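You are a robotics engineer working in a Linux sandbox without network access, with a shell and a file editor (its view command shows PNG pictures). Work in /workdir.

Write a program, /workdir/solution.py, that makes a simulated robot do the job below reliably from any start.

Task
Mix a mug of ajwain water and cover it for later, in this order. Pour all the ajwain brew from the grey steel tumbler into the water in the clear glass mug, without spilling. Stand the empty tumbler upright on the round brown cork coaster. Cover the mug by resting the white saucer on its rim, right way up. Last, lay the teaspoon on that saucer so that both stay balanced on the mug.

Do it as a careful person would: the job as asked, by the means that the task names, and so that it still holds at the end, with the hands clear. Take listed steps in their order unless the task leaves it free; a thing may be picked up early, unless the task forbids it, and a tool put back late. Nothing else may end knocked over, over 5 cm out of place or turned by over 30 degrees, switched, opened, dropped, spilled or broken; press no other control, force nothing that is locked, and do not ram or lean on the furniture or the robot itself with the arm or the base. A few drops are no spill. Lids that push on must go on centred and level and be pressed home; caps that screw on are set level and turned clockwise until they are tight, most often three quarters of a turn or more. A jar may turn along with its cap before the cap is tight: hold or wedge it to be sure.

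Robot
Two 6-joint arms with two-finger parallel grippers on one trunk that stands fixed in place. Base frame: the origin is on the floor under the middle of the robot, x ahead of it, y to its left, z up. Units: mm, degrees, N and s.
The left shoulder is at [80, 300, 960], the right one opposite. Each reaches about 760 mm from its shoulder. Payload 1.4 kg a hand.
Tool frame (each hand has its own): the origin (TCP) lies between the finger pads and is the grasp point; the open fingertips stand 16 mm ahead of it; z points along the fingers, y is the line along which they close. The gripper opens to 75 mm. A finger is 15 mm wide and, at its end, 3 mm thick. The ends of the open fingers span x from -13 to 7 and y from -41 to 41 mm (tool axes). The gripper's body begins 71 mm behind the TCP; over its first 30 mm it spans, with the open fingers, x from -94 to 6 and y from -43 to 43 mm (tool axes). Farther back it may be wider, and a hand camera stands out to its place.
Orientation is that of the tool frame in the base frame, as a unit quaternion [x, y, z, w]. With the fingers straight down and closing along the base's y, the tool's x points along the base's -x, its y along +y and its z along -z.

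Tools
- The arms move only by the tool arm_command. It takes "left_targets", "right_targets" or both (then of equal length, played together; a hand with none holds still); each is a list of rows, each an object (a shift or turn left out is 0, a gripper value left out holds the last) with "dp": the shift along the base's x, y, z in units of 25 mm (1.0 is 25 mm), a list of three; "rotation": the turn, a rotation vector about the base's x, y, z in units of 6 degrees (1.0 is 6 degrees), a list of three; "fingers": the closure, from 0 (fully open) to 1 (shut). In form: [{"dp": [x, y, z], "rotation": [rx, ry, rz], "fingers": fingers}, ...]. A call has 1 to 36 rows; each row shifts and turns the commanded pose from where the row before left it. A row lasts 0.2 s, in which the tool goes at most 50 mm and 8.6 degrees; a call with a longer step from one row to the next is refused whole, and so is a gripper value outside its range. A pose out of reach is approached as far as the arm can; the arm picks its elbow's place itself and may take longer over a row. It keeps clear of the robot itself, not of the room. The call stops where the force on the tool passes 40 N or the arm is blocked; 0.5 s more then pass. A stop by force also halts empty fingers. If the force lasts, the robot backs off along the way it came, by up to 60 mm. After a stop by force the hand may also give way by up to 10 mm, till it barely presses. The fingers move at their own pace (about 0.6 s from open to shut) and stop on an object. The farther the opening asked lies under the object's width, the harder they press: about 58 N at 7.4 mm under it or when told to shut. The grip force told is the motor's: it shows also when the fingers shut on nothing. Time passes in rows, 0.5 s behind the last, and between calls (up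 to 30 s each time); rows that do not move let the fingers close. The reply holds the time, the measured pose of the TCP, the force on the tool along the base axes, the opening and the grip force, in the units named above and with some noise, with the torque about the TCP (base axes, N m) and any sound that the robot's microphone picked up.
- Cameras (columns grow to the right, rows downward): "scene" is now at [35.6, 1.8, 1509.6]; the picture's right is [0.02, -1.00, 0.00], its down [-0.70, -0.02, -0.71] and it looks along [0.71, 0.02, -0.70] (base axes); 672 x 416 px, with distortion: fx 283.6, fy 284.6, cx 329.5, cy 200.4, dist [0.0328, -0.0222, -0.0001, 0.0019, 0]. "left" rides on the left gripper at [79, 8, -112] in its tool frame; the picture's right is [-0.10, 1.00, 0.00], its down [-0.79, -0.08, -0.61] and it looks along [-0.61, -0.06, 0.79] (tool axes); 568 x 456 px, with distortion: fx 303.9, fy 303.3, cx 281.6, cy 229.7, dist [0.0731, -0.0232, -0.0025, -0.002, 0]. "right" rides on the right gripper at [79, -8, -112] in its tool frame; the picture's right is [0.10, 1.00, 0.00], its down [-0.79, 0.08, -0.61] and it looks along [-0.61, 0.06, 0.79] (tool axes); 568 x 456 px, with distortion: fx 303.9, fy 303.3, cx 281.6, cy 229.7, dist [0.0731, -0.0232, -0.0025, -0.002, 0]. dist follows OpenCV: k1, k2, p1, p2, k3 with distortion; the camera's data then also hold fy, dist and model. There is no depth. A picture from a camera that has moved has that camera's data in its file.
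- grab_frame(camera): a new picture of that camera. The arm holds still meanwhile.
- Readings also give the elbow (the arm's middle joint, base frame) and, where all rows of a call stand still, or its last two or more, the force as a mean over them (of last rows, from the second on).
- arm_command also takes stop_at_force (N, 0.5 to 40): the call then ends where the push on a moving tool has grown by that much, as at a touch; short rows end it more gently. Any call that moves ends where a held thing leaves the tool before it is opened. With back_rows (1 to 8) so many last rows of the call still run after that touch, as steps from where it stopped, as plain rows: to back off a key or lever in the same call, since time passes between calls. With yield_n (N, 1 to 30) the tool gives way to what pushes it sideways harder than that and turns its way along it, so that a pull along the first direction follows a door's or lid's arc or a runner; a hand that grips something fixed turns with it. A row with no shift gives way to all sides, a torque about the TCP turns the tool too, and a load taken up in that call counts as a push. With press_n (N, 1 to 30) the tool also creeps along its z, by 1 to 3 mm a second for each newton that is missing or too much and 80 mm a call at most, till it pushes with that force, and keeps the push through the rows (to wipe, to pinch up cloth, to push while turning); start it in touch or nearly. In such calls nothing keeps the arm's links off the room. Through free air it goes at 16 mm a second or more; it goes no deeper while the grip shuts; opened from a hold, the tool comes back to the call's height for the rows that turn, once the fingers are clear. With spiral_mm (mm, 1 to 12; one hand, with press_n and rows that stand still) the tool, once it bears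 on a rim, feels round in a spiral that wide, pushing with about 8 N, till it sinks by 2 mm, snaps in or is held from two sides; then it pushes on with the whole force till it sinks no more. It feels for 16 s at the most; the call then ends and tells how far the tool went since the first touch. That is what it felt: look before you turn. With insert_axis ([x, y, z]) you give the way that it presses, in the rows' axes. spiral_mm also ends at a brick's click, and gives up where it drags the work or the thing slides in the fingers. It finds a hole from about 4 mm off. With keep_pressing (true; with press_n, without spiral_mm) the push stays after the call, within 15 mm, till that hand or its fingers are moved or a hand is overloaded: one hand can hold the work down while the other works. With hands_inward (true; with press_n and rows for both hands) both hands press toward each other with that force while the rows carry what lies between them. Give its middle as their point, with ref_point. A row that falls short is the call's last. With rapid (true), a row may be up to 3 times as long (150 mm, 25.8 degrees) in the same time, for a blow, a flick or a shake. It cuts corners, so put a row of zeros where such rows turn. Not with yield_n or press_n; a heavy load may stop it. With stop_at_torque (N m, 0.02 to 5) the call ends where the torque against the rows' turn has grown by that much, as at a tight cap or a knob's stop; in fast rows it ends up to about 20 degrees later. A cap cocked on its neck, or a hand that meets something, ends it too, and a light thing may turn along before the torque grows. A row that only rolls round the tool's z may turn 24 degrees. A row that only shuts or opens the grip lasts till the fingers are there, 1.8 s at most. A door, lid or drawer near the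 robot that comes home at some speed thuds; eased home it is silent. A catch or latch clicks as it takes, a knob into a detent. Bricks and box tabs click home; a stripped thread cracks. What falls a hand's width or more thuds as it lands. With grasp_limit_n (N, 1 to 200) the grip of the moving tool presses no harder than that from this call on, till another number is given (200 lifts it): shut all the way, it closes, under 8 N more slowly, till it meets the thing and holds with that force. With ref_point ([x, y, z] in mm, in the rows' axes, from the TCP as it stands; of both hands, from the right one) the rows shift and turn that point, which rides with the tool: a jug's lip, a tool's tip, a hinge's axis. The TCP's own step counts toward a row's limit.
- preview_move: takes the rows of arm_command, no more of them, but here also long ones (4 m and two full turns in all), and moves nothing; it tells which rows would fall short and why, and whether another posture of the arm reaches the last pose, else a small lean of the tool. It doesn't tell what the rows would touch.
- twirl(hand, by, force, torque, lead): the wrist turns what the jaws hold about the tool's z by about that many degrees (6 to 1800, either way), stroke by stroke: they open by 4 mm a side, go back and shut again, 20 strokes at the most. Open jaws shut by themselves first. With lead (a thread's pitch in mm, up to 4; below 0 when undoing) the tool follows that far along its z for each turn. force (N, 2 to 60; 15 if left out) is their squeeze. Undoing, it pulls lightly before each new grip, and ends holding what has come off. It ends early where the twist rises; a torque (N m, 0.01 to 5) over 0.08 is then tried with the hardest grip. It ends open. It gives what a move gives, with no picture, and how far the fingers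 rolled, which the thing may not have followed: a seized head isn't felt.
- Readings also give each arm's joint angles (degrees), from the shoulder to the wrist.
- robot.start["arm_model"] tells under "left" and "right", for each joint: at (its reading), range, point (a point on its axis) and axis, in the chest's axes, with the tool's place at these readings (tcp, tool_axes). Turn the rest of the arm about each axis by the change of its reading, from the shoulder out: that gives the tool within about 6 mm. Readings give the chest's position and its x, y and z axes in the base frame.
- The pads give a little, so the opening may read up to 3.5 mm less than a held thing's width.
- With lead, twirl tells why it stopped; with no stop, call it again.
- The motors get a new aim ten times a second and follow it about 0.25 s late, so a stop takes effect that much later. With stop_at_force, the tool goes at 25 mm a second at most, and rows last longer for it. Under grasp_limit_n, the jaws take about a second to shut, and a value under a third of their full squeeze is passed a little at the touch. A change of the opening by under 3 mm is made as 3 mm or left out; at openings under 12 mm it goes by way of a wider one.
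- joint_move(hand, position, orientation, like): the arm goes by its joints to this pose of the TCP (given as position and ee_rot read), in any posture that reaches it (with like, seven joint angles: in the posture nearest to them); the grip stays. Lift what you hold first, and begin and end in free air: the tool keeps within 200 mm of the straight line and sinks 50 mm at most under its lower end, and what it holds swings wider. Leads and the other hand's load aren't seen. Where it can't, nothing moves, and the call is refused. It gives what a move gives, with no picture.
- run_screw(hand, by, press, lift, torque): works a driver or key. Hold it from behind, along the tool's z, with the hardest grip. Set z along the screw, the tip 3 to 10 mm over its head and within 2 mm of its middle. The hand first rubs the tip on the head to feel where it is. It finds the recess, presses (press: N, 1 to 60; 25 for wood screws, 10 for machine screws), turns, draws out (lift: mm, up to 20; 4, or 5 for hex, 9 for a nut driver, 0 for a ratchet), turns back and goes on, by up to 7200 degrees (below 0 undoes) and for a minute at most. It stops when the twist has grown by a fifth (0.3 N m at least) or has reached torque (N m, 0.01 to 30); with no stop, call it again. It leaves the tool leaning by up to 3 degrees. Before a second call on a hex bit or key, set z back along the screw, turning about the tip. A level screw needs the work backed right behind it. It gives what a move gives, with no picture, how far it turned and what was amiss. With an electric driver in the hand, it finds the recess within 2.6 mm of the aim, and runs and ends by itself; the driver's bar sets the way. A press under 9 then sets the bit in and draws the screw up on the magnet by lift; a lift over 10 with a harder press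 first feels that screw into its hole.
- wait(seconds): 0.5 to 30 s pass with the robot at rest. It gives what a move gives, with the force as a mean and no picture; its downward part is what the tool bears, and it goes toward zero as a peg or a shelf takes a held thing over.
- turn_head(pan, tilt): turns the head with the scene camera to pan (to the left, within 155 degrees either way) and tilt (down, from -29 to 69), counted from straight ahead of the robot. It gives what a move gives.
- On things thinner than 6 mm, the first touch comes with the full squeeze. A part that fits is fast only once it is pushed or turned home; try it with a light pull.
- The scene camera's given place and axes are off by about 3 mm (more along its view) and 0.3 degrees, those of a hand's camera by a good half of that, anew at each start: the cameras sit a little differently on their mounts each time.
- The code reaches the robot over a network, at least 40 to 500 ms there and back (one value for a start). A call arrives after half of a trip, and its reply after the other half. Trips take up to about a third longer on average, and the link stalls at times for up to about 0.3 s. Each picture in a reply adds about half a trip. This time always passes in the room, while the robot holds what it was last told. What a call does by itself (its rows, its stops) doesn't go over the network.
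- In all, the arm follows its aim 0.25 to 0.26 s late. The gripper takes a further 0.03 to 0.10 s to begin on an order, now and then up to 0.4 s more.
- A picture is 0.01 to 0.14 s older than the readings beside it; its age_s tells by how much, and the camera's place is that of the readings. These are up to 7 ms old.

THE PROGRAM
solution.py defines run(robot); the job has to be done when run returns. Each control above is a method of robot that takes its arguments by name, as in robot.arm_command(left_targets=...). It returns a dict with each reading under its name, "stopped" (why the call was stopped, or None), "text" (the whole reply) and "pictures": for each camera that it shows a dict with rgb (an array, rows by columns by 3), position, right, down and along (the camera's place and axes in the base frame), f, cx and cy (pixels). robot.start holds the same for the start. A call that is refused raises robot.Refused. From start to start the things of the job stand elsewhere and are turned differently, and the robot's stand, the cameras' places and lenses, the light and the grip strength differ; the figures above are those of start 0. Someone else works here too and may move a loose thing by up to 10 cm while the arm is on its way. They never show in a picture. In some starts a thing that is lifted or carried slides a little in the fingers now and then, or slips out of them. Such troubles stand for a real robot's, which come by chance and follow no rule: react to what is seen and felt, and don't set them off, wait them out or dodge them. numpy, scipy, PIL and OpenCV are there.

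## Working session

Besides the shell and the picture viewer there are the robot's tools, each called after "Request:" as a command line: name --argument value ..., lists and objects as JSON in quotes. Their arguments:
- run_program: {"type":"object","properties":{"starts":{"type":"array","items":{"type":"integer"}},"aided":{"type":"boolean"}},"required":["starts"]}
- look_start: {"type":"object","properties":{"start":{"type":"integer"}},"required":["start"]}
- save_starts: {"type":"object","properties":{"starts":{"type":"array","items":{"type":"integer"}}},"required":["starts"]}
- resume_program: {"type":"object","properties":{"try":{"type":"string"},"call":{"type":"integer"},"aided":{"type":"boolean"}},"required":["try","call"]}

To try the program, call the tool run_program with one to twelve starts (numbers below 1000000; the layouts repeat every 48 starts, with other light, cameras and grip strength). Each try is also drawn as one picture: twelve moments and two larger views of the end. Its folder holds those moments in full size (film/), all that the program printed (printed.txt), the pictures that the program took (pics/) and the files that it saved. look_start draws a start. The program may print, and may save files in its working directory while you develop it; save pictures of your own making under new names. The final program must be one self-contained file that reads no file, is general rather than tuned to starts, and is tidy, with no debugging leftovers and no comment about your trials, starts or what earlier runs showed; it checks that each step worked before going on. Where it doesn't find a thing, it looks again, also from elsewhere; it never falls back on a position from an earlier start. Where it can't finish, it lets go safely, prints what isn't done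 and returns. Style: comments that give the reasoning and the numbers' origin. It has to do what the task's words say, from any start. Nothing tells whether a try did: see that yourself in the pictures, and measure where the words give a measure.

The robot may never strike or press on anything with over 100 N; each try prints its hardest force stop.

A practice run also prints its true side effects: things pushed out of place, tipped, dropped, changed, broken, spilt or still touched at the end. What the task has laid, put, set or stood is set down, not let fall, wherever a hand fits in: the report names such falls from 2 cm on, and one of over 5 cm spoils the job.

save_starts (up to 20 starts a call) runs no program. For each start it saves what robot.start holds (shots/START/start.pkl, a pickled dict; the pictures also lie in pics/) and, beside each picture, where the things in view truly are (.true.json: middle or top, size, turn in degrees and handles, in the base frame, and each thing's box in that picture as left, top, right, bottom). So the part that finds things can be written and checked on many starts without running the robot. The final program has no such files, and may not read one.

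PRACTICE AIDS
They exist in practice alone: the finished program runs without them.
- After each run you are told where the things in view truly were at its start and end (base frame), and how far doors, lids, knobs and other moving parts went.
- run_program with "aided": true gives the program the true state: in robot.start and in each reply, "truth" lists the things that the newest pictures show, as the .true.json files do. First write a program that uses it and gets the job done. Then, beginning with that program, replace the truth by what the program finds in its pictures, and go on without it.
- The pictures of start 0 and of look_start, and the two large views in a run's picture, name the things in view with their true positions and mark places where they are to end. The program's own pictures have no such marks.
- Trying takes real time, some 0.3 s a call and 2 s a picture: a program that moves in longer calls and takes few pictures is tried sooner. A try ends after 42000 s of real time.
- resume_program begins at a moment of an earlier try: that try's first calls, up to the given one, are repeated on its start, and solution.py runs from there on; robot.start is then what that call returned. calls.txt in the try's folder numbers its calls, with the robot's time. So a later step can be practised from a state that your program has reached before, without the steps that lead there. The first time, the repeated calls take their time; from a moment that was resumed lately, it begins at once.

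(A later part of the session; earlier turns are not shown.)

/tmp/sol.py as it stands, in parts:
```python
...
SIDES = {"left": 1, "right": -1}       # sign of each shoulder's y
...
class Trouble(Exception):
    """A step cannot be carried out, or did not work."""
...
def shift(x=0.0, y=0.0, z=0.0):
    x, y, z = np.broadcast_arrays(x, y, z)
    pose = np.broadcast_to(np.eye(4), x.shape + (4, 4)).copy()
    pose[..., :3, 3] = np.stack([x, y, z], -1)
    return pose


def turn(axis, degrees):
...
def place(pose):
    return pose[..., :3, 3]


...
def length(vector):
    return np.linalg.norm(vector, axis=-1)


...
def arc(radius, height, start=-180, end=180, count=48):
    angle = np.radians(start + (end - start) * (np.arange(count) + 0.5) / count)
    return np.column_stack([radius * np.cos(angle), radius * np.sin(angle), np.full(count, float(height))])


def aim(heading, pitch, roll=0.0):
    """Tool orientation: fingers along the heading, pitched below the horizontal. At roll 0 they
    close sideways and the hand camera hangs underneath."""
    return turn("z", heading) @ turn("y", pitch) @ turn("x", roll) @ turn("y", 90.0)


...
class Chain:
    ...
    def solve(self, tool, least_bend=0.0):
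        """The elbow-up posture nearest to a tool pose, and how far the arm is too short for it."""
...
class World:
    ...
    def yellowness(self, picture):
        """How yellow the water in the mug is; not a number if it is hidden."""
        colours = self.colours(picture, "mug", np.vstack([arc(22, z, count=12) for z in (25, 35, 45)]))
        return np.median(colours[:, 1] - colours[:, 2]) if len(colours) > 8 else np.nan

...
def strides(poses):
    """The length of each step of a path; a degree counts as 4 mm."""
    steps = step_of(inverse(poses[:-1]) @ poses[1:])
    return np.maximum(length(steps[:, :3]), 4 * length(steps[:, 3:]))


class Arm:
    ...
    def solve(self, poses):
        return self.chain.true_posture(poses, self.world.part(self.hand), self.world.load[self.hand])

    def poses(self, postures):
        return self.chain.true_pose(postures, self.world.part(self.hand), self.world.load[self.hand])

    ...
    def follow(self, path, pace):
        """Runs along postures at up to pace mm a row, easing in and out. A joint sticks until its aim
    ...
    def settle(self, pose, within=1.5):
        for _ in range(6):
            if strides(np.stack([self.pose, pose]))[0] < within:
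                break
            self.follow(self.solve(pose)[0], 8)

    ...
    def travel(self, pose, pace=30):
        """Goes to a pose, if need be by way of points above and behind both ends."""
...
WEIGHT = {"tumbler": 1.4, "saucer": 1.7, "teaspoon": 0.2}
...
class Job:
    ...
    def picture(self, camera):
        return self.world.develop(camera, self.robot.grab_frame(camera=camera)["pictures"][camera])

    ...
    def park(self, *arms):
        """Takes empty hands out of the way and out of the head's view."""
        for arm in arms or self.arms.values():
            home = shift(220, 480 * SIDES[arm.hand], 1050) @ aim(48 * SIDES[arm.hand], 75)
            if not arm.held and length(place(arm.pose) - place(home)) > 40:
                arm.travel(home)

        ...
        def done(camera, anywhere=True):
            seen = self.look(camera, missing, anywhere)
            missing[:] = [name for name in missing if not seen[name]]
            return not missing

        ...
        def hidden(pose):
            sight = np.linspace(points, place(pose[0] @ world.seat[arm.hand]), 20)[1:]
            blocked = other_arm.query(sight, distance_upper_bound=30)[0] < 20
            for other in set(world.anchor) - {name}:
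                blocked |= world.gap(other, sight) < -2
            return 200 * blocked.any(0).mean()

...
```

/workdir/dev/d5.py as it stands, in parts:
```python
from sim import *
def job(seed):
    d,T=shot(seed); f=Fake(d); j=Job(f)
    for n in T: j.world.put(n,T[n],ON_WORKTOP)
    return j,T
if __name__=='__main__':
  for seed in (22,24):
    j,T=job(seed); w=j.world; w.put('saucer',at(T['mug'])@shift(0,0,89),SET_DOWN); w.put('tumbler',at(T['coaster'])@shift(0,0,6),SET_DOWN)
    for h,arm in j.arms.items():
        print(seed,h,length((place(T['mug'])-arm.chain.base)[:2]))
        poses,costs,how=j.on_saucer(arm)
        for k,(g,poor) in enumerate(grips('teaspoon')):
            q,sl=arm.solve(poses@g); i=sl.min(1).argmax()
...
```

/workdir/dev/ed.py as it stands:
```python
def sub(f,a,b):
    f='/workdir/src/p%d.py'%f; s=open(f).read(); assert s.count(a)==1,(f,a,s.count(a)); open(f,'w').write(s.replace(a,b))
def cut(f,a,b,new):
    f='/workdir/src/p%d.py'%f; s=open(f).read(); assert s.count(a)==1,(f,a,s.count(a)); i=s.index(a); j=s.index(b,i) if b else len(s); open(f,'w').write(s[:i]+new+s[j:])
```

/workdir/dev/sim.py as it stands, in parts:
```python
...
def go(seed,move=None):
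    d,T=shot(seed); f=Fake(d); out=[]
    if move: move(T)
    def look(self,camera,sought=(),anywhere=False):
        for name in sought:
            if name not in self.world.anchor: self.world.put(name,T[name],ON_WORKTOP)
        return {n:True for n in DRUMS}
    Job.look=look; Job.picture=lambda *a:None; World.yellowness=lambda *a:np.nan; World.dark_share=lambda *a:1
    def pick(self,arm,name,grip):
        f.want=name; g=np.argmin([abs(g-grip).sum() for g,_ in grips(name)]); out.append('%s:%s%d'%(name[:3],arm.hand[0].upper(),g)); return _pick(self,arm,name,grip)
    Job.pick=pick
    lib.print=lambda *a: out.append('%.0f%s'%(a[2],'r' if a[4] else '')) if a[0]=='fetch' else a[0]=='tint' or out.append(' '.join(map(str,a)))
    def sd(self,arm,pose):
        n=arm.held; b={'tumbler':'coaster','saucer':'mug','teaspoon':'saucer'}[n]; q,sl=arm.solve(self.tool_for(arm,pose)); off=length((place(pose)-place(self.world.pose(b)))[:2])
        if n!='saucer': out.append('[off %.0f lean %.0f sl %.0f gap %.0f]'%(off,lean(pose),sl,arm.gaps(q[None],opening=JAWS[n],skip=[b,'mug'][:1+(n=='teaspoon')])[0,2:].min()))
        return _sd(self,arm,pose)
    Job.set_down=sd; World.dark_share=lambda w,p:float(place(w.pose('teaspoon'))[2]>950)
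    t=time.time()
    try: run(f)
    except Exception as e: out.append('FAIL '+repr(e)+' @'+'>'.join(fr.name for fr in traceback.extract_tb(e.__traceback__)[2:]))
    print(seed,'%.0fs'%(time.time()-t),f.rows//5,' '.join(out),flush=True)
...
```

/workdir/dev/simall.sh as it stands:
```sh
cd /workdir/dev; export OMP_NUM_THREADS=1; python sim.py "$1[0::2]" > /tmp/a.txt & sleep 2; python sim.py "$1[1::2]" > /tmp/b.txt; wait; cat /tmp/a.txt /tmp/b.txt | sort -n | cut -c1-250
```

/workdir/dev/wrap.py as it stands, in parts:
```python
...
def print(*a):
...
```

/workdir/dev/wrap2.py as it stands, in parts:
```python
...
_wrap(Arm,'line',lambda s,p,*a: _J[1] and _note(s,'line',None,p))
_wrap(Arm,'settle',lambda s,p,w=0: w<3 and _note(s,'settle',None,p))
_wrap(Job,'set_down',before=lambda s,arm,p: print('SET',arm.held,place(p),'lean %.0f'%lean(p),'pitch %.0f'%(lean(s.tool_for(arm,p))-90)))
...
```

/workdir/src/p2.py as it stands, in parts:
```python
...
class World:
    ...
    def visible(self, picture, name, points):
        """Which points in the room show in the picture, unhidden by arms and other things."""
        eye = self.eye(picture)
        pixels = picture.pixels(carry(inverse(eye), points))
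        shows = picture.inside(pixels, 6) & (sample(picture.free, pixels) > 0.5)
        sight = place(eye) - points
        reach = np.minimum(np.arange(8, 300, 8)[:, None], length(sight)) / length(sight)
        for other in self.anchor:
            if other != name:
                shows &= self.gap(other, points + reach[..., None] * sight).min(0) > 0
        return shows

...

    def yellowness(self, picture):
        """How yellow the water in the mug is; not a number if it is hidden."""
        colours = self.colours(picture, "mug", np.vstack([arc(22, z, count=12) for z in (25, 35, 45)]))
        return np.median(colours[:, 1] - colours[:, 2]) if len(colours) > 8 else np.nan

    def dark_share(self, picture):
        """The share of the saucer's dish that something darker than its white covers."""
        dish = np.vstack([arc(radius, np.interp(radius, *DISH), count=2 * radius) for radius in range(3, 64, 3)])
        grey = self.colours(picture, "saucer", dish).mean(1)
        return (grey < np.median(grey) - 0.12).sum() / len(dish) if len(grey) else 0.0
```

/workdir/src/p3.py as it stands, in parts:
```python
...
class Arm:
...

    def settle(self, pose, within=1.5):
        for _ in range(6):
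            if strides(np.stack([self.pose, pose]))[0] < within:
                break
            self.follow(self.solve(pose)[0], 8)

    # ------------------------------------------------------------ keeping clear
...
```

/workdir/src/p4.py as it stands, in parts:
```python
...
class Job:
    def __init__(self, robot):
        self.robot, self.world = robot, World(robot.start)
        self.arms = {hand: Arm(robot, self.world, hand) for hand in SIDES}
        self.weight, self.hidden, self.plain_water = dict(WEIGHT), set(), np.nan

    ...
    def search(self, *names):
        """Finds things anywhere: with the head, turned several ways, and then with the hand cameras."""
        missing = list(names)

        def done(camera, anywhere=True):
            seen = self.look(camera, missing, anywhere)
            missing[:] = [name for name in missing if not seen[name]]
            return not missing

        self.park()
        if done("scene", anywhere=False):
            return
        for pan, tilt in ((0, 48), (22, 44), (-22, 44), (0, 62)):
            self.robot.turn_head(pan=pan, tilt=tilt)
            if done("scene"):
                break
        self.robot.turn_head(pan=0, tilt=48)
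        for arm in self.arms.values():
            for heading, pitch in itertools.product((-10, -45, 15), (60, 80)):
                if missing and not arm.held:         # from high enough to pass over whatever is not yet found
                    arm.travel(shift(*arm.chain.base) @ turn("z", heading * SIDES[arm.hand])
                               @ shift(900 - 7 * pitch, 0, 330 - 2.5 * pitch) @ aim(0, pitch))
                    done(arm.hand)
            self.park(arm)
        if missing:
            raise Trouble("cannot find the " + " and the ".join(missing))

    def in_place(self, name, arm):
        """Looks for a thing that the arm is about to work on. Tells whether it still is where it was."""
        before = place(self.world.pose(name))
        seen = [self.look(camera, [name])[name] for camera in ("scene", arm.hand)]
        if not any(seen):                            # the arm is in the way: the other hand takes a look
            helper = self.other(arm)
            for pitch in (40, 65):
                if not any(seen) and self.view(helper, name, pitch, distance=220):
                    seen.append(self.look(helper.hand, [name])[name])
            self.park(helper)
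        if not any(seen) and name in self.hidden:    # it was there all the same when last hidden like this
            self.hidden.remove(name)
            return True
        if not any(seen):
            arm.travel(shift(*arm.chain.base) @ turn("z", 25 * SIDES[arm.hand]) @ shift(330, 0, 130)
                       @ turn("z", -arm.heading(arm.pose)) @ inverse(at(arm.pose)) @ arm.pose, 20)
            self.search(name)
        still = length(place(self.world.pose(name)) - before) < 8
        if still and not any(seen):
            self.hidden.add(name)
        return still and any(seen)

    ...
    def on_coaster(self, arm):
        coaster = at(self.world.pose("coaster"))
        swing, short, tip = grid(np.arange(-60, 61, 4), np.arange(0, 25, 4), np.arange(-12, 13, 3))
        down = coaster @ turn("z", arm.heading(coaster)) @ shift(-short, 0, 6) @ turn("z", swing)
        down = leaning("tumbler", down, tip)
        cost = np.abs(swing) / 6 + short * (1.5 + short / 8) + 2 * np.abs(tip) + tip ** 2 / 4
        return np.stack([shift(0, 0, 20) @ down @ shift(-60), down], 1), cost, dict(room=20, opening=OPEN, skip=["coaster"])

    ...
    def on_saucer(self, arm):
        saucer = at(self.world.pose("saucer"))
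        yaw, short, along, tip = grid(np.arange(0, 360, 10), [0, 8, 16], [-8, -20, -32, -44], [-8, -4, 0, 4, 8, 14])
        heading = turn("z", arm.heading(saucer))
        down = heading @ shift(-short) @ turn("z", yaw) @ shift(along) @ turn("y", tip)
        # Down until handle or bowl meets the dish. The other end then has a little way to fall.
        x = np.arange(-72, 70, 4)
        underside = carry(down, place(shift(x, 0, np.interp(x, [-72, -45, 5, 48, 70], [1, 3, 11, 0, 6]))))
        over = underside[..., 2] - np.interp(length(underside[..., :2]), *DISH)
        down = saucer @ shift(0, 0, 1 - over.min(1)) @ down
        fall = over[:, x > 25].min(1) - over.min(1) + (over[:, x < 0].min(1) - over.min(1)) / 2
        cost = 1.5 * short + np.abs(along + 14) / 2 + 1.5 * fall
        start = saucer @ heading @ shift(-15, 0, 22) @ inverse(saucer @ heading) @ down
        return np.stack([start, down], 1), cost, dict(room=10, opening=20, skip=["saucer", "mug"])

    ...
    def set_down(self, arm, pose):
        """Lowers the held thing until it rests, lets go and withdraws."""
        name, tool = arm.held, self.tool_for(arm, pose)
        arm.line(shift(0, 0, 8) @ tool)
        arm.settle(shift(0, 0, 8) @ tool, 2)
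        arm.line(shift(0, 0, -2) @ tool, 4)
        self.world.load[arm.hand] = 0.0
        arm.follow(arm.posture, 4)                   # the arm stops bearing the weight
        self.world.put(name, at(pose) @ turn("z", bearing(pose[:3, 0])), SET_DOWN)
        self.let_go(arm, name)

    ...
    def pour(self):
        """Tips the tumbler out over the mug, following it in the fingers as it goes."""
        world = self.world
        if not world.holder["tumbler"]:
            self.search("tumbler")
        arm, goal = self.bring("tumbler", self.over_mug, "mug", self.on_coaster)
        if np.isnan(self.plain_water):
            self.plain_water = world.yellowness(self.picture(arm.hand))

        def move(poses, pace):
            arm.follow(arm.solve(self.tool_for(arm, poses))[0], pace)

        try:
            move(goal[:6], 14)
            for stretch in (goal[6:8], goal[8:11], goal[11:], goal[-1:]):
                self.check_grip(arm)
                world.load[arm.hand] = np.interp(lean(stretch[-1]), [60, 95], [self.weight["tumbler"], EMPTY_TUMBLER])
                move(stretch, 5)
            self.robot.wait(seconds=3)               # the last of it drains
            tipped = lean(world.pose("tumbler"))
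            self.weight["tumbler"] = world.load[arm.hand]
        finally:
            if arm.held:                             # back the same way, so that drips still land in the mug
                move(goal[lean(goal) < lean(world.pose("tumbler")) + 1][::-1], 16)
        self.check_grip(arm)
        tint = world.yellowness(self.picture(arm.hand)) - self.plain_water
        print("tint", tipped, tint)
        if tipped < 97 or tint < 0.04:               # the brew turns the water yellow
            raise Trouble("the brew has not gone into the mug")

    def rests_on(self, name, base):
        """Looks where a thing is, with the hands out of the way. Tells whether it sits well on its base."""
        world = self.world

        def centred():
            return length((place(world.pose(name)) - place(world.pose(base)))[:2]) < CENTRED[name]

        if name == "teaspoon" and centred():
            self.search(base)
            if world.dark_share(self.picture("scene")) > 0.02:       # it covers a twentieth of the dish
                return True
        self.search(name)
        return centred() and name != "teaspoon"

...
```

View /workdir/dev/t.png

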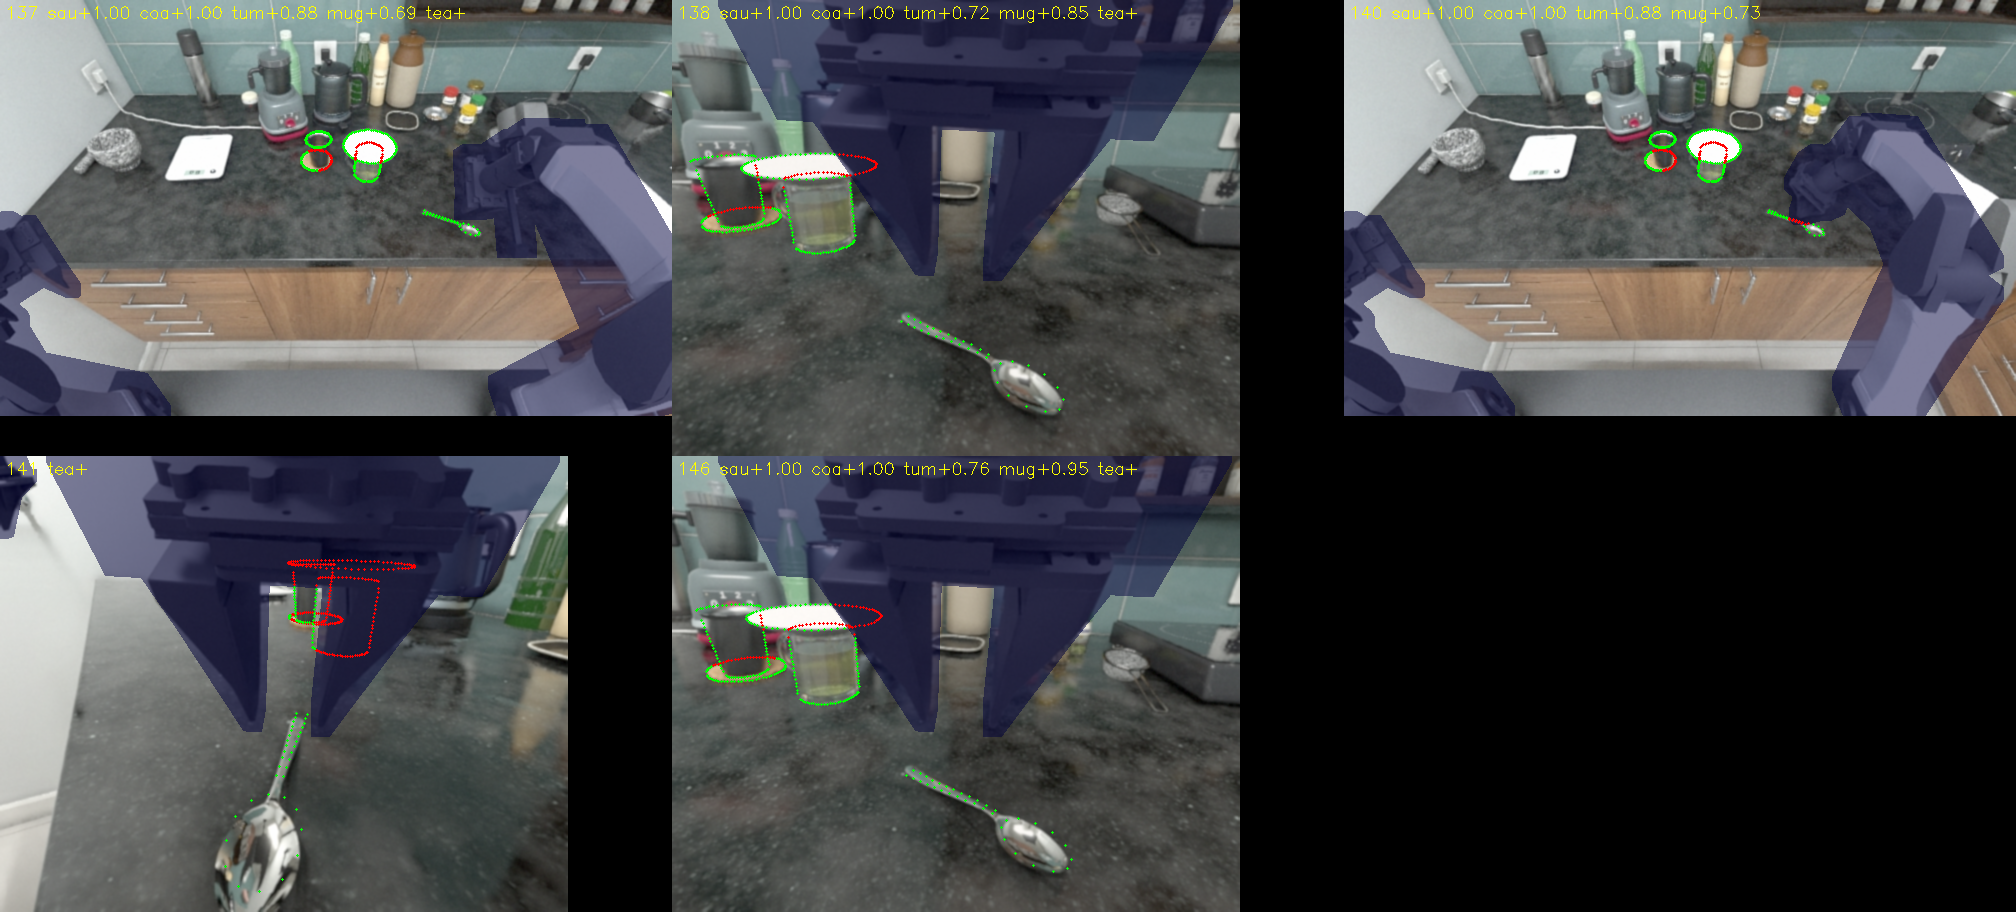

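```bash
cd /workdir/dev; cat > /tmp/e.py <<'E'
from ed import *
sub(2,'''            if other != name:
                shows &=''','''            if other not in (name, "teaspoon"):      # that is too thin to hide anything
                shows &=''')
cut(2,"    def yellowness(","    def dark_share",'''    def water_colour(self, picture):
        """The hue of the water in the mug, as two colour differences; not numbers if it is hidden."""
        colours = self.colours(picture, "mug", np.vstack([arc(22, z, count=12) for z in (25, 35, 45)]))
        return np.median(np.diff(colours), 0) if len(colours) > 8 else np.full(2, np.nan)

''')
sub(3,'''    def settle(self, pose, within=1.5):
        for _ in range(6):
            if strides(np.stack([self.pose, pose]))[0] < within:
                break
            self.follow(self.solve(pose)[0], 8)
''','''    def settle(self, pose, within):
        """Works off what friction has left of the way to a pose, as far as the joints' limits allow."""
        goal = np.clip(self.solve(pose)[0], self.chain.low, self.chain.high)
        for _ in range(5):
            if strides(self.poses(np.stack([self.posture, goal])))[0] < within:
                break
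            self.follow(goal, 8)
''')
sub(4,"arm.settle(shift(0, 0, 8) @ tool, 2)","arm.settle(shift(0, 0, 8) @ tool, 3.5)")
cut(4,"            for heading, pitch in itertools.product((-10","                    done(arm.hand)",'''            for (out, pitch), heading in itertools.product(((330, 85), (430, 75)), (-10, -45, 15)):
                if missing and not arm.held:         # from high enough to pass over whatever is not yet found
                    arm.travel(shift(*arm.chain.base) @ turn("z", heading * SIDES[arm.hand])
                               @ shift(out, 0, 110) @ aim(0, pitch))
''')
sub(4,'''- before) < 8
''','''- before) < (18 if name == "teaspoon" else 8)
''')
sub(4,"short * (1.5 + short / 8)","short * (1.5 + short / 4)")
sub(4,"[0, 8, 16], [-8, -20, -32, -44], [-8, -4, 0, 4, 8, 14])","[0, 8, 16], [0, -10, -20, -32, -44],\n                                      [-12, -8, -4, 0, 4, 8, 14])")
sub(4,'''        down = saucer @ shift(0, 0, 1 - over.min(1)) @ down
        fall = over[:, x > 25].min(1) - over.min(1) + (over[:, x < 0].min(1) - over.min(1)) / 2
        cost = 1.5 * short + np.abs(along + 14) / 2 + 1.5 * fall
''','''        fall = over[:, x > 25].min(1) - over.min(1) + (over[:, x < 0].min(1) - over.min(1)) / 2
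        cost = short / 2 + np.abs(along + 10) / 3 + (length(place(down)) / 6) ** 2 + 1.5 * fall
        down = saucer @ shift(0, 0, 1 - over.min(1)) @ down
''')
sub(4,'''        if np.isnan(self.plain_water):
            self.plain_water = world.yellowness(self.picture(arm.hand))
''','''        plain_water = world.water_colour(self.picture(arm.hand))
''')
cut(4,"        tint = world.yellowness","    def rests_on",'''        tinted = length(world.water_colour(self.picture(arm.hand)) - plain_water)
        print("tint", tipped, tinted)
        # The brew tints the water. A tumbler that has been upended over the mug twice is empty anyway.
        self.pours += tipped > 97
        if tipped <= 97 or tinted < 0.04 and self.pours < 2:
            raise Trouble("the brew has not been seen to go into the mug")

''')
sub(4,"self.weight, self.hidden, self.plain_water = dict(WEIGHT), set(), np.nan","self.weight, self.hidden, self.pours = dict(WEIGHT), set(), 0")
E
PYTHONPATH=. python /tmp/e.py; sed -i 's/World.yellowness=lambda \*a:np.nan/World.water_colour=lambda *a:np.full(2,np.nan)/' sim.py; sed -i "s/lambda s,p,w=0: w<3 and/lambda s,p,w=0: w<4 and/" wrap2.py
cat > d8.py <<'E'
from d5 import *
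for seed in (0,5,17):
    j,T=job(seed); j.park()
    for arm in j.arms.values():
        for (out, pitch), heading in itertools.product(((330, 85), (430, 75)), (-10, -45, 15)):
            p=shift(*arm.chain.base) @ turn("z", heading * SIDES[arm.hand])@ shift(out, 0, 110) @ aim(0, pitch); print('%.0f'%arm.solve(p)[1],end=' '); arm.travel(p)
        j.park(arm)
E
python d8.py; echo; time sh simall.sh "[22,24,25,30,34,40,23,28,31,33,6,13,19,47,14,3]"
```

```text
-9 
3 10s 202 17 tum:L0 15 0 [off 0 lean 0 sl 71 gap 57] 2 sau:L1 1 57 tea:R6 43 [off 10 lean 8 sl 11 gap 84] Done.
6 16s 209 50 tum:R1 11 29 [off 0 lean 6 sl 9 gap 48] 2 sau:R1 1 15 tea:R21 6 [off 10 lean 4 sl 14 gap 85] Done.
13 11s 207 35 tum:R1 11 11 [off 0 lean 3 sl 15 gap 78] 2 sau:R0 1 46 tea:R21 24 [off 10 lean 14 sl 10 gap 100] Done.
14 16s 244 74 tum:R0 14 0r [off 253 lean 0 sl 56 gap 100] 19 tum:L0 19 [off 0 lean 3 sl 6 gap 85] 8 sau:R0 1 21 tea:R21 13 [off 10 lean 8 sl 15 gap 89] Done.
19 13s 216 36 tum:L1 25 0 [off 0 lean 0 sl 57 gap 100] 2 sau:R1 1 69 tea:R6 55 [off 10 lean 12 sl 11 gap 100] Done.
22 15s 217 72 tum:R2 31 0 [off 0 lean 0 sl 36 gap 69] 2 sau:R1 1 201 tea:L0 126 [off 52 lean 12 sl 9 gap 50] Done.
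23 33s 221 19 tum:L0 18 0 [off 0 lean 0 sl 59 gap 100] 2 sau:R0 1 83 tea:L21 23 [off 10 lean 14 sl 14 gap 100] Done.
24 12s 219 116 tum:L2 53 24 [off 0 lean 6 sl 13 gap 100] 2 sau:R1 1 109 tea:R0 57 [off 10 lean 12 sl 9 gap 100] Done.
25 23s 233 73 tum:R0 13 0r [off 331 lean 0 sl 60 gap 46] 151 tum:R3 111 [off 8 lean 12 sl 2 gap 29] 2 sau:R0 1 21 tea:R6 3 [off 10 lean 4 sl 56 gap 100] Done.
28 29s 220 15 tum:L0 13 1 [off 0 lean 0 sl 29 gap 100] 2 sau:L0 1 90 tea:L0 5 [off 10 lean 4 sl 25 gap 100] Done.
30 55s 238 74 tum:L0 13 10r [off 277 lean 0 sl 45 gap 67] 329 tum:R3 289 [off 20 lean 12 sl 2 gap 9] 2 sau:R0 1 31 tea:R21 23 [off 10 lean 14 sl 12 gap 50] Done.
31 16s 205 73 tum:R1 11 48 [off 4 lean 6 sl 3 gap 100] 3 sau:R1 1 9 tea:R15 6 [off 10 lean 4 sl 12 gap 100] Done.
33 11s 208 22 tum:L1 11 0 [off 0 lean 0 sl 68 gap 100] 2 sau:R0 1 72 tea:L21 39 [off 8 lean 14 sl 9 gap 97] Done.
34 14s 213 73 tum:L0 13 161 [off 12 lean 9 sl 4 gap 31] 4 sau:R0 1 21 tea:L15 4 [off 10 lean 4 sl 34 gap 95] Done.
40 29s 245 73 tum:R0 13 11r [off 292 lean 0 sl 53 gap 78] 102 tum:L1 91 [off 0 lean 6 sl 2 gap 20] 2 sau:R0 1 56 tea:R21 5 [off 10 lean 4 sl 24 gap 63] Done.
47 10s 208 34 tum:L1 23 0 [off 0 lean 0 sl 63 gap 100] 2 sau:R1 1 66 tea:R6 52 [off 10 lean 8 sl 6 gap 100] Done.Traceback (most recent call last):
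  File "/workdir/dev/d8.py", line 6, in <module>
    p=shift(*arm.chain.base) @ turn("z", heading * SIDES[arm.hand])@ shift(out, 0, 110) @ aim(0, pitch); print('%.0f'%arm.solve(p)[1],end=' '); arm.travel(p)
                                                                                                                                                ~~~~~~~~~~^^^
  File "/tmp/sol.py", line 781, in travel
    raise Trouble(f"the {self.hand} arm does not reach that far")
lib.Trouble: the left arm does not reach that far

real	2m49.553s
user	5m0.729s
sys	0m9.699s
```

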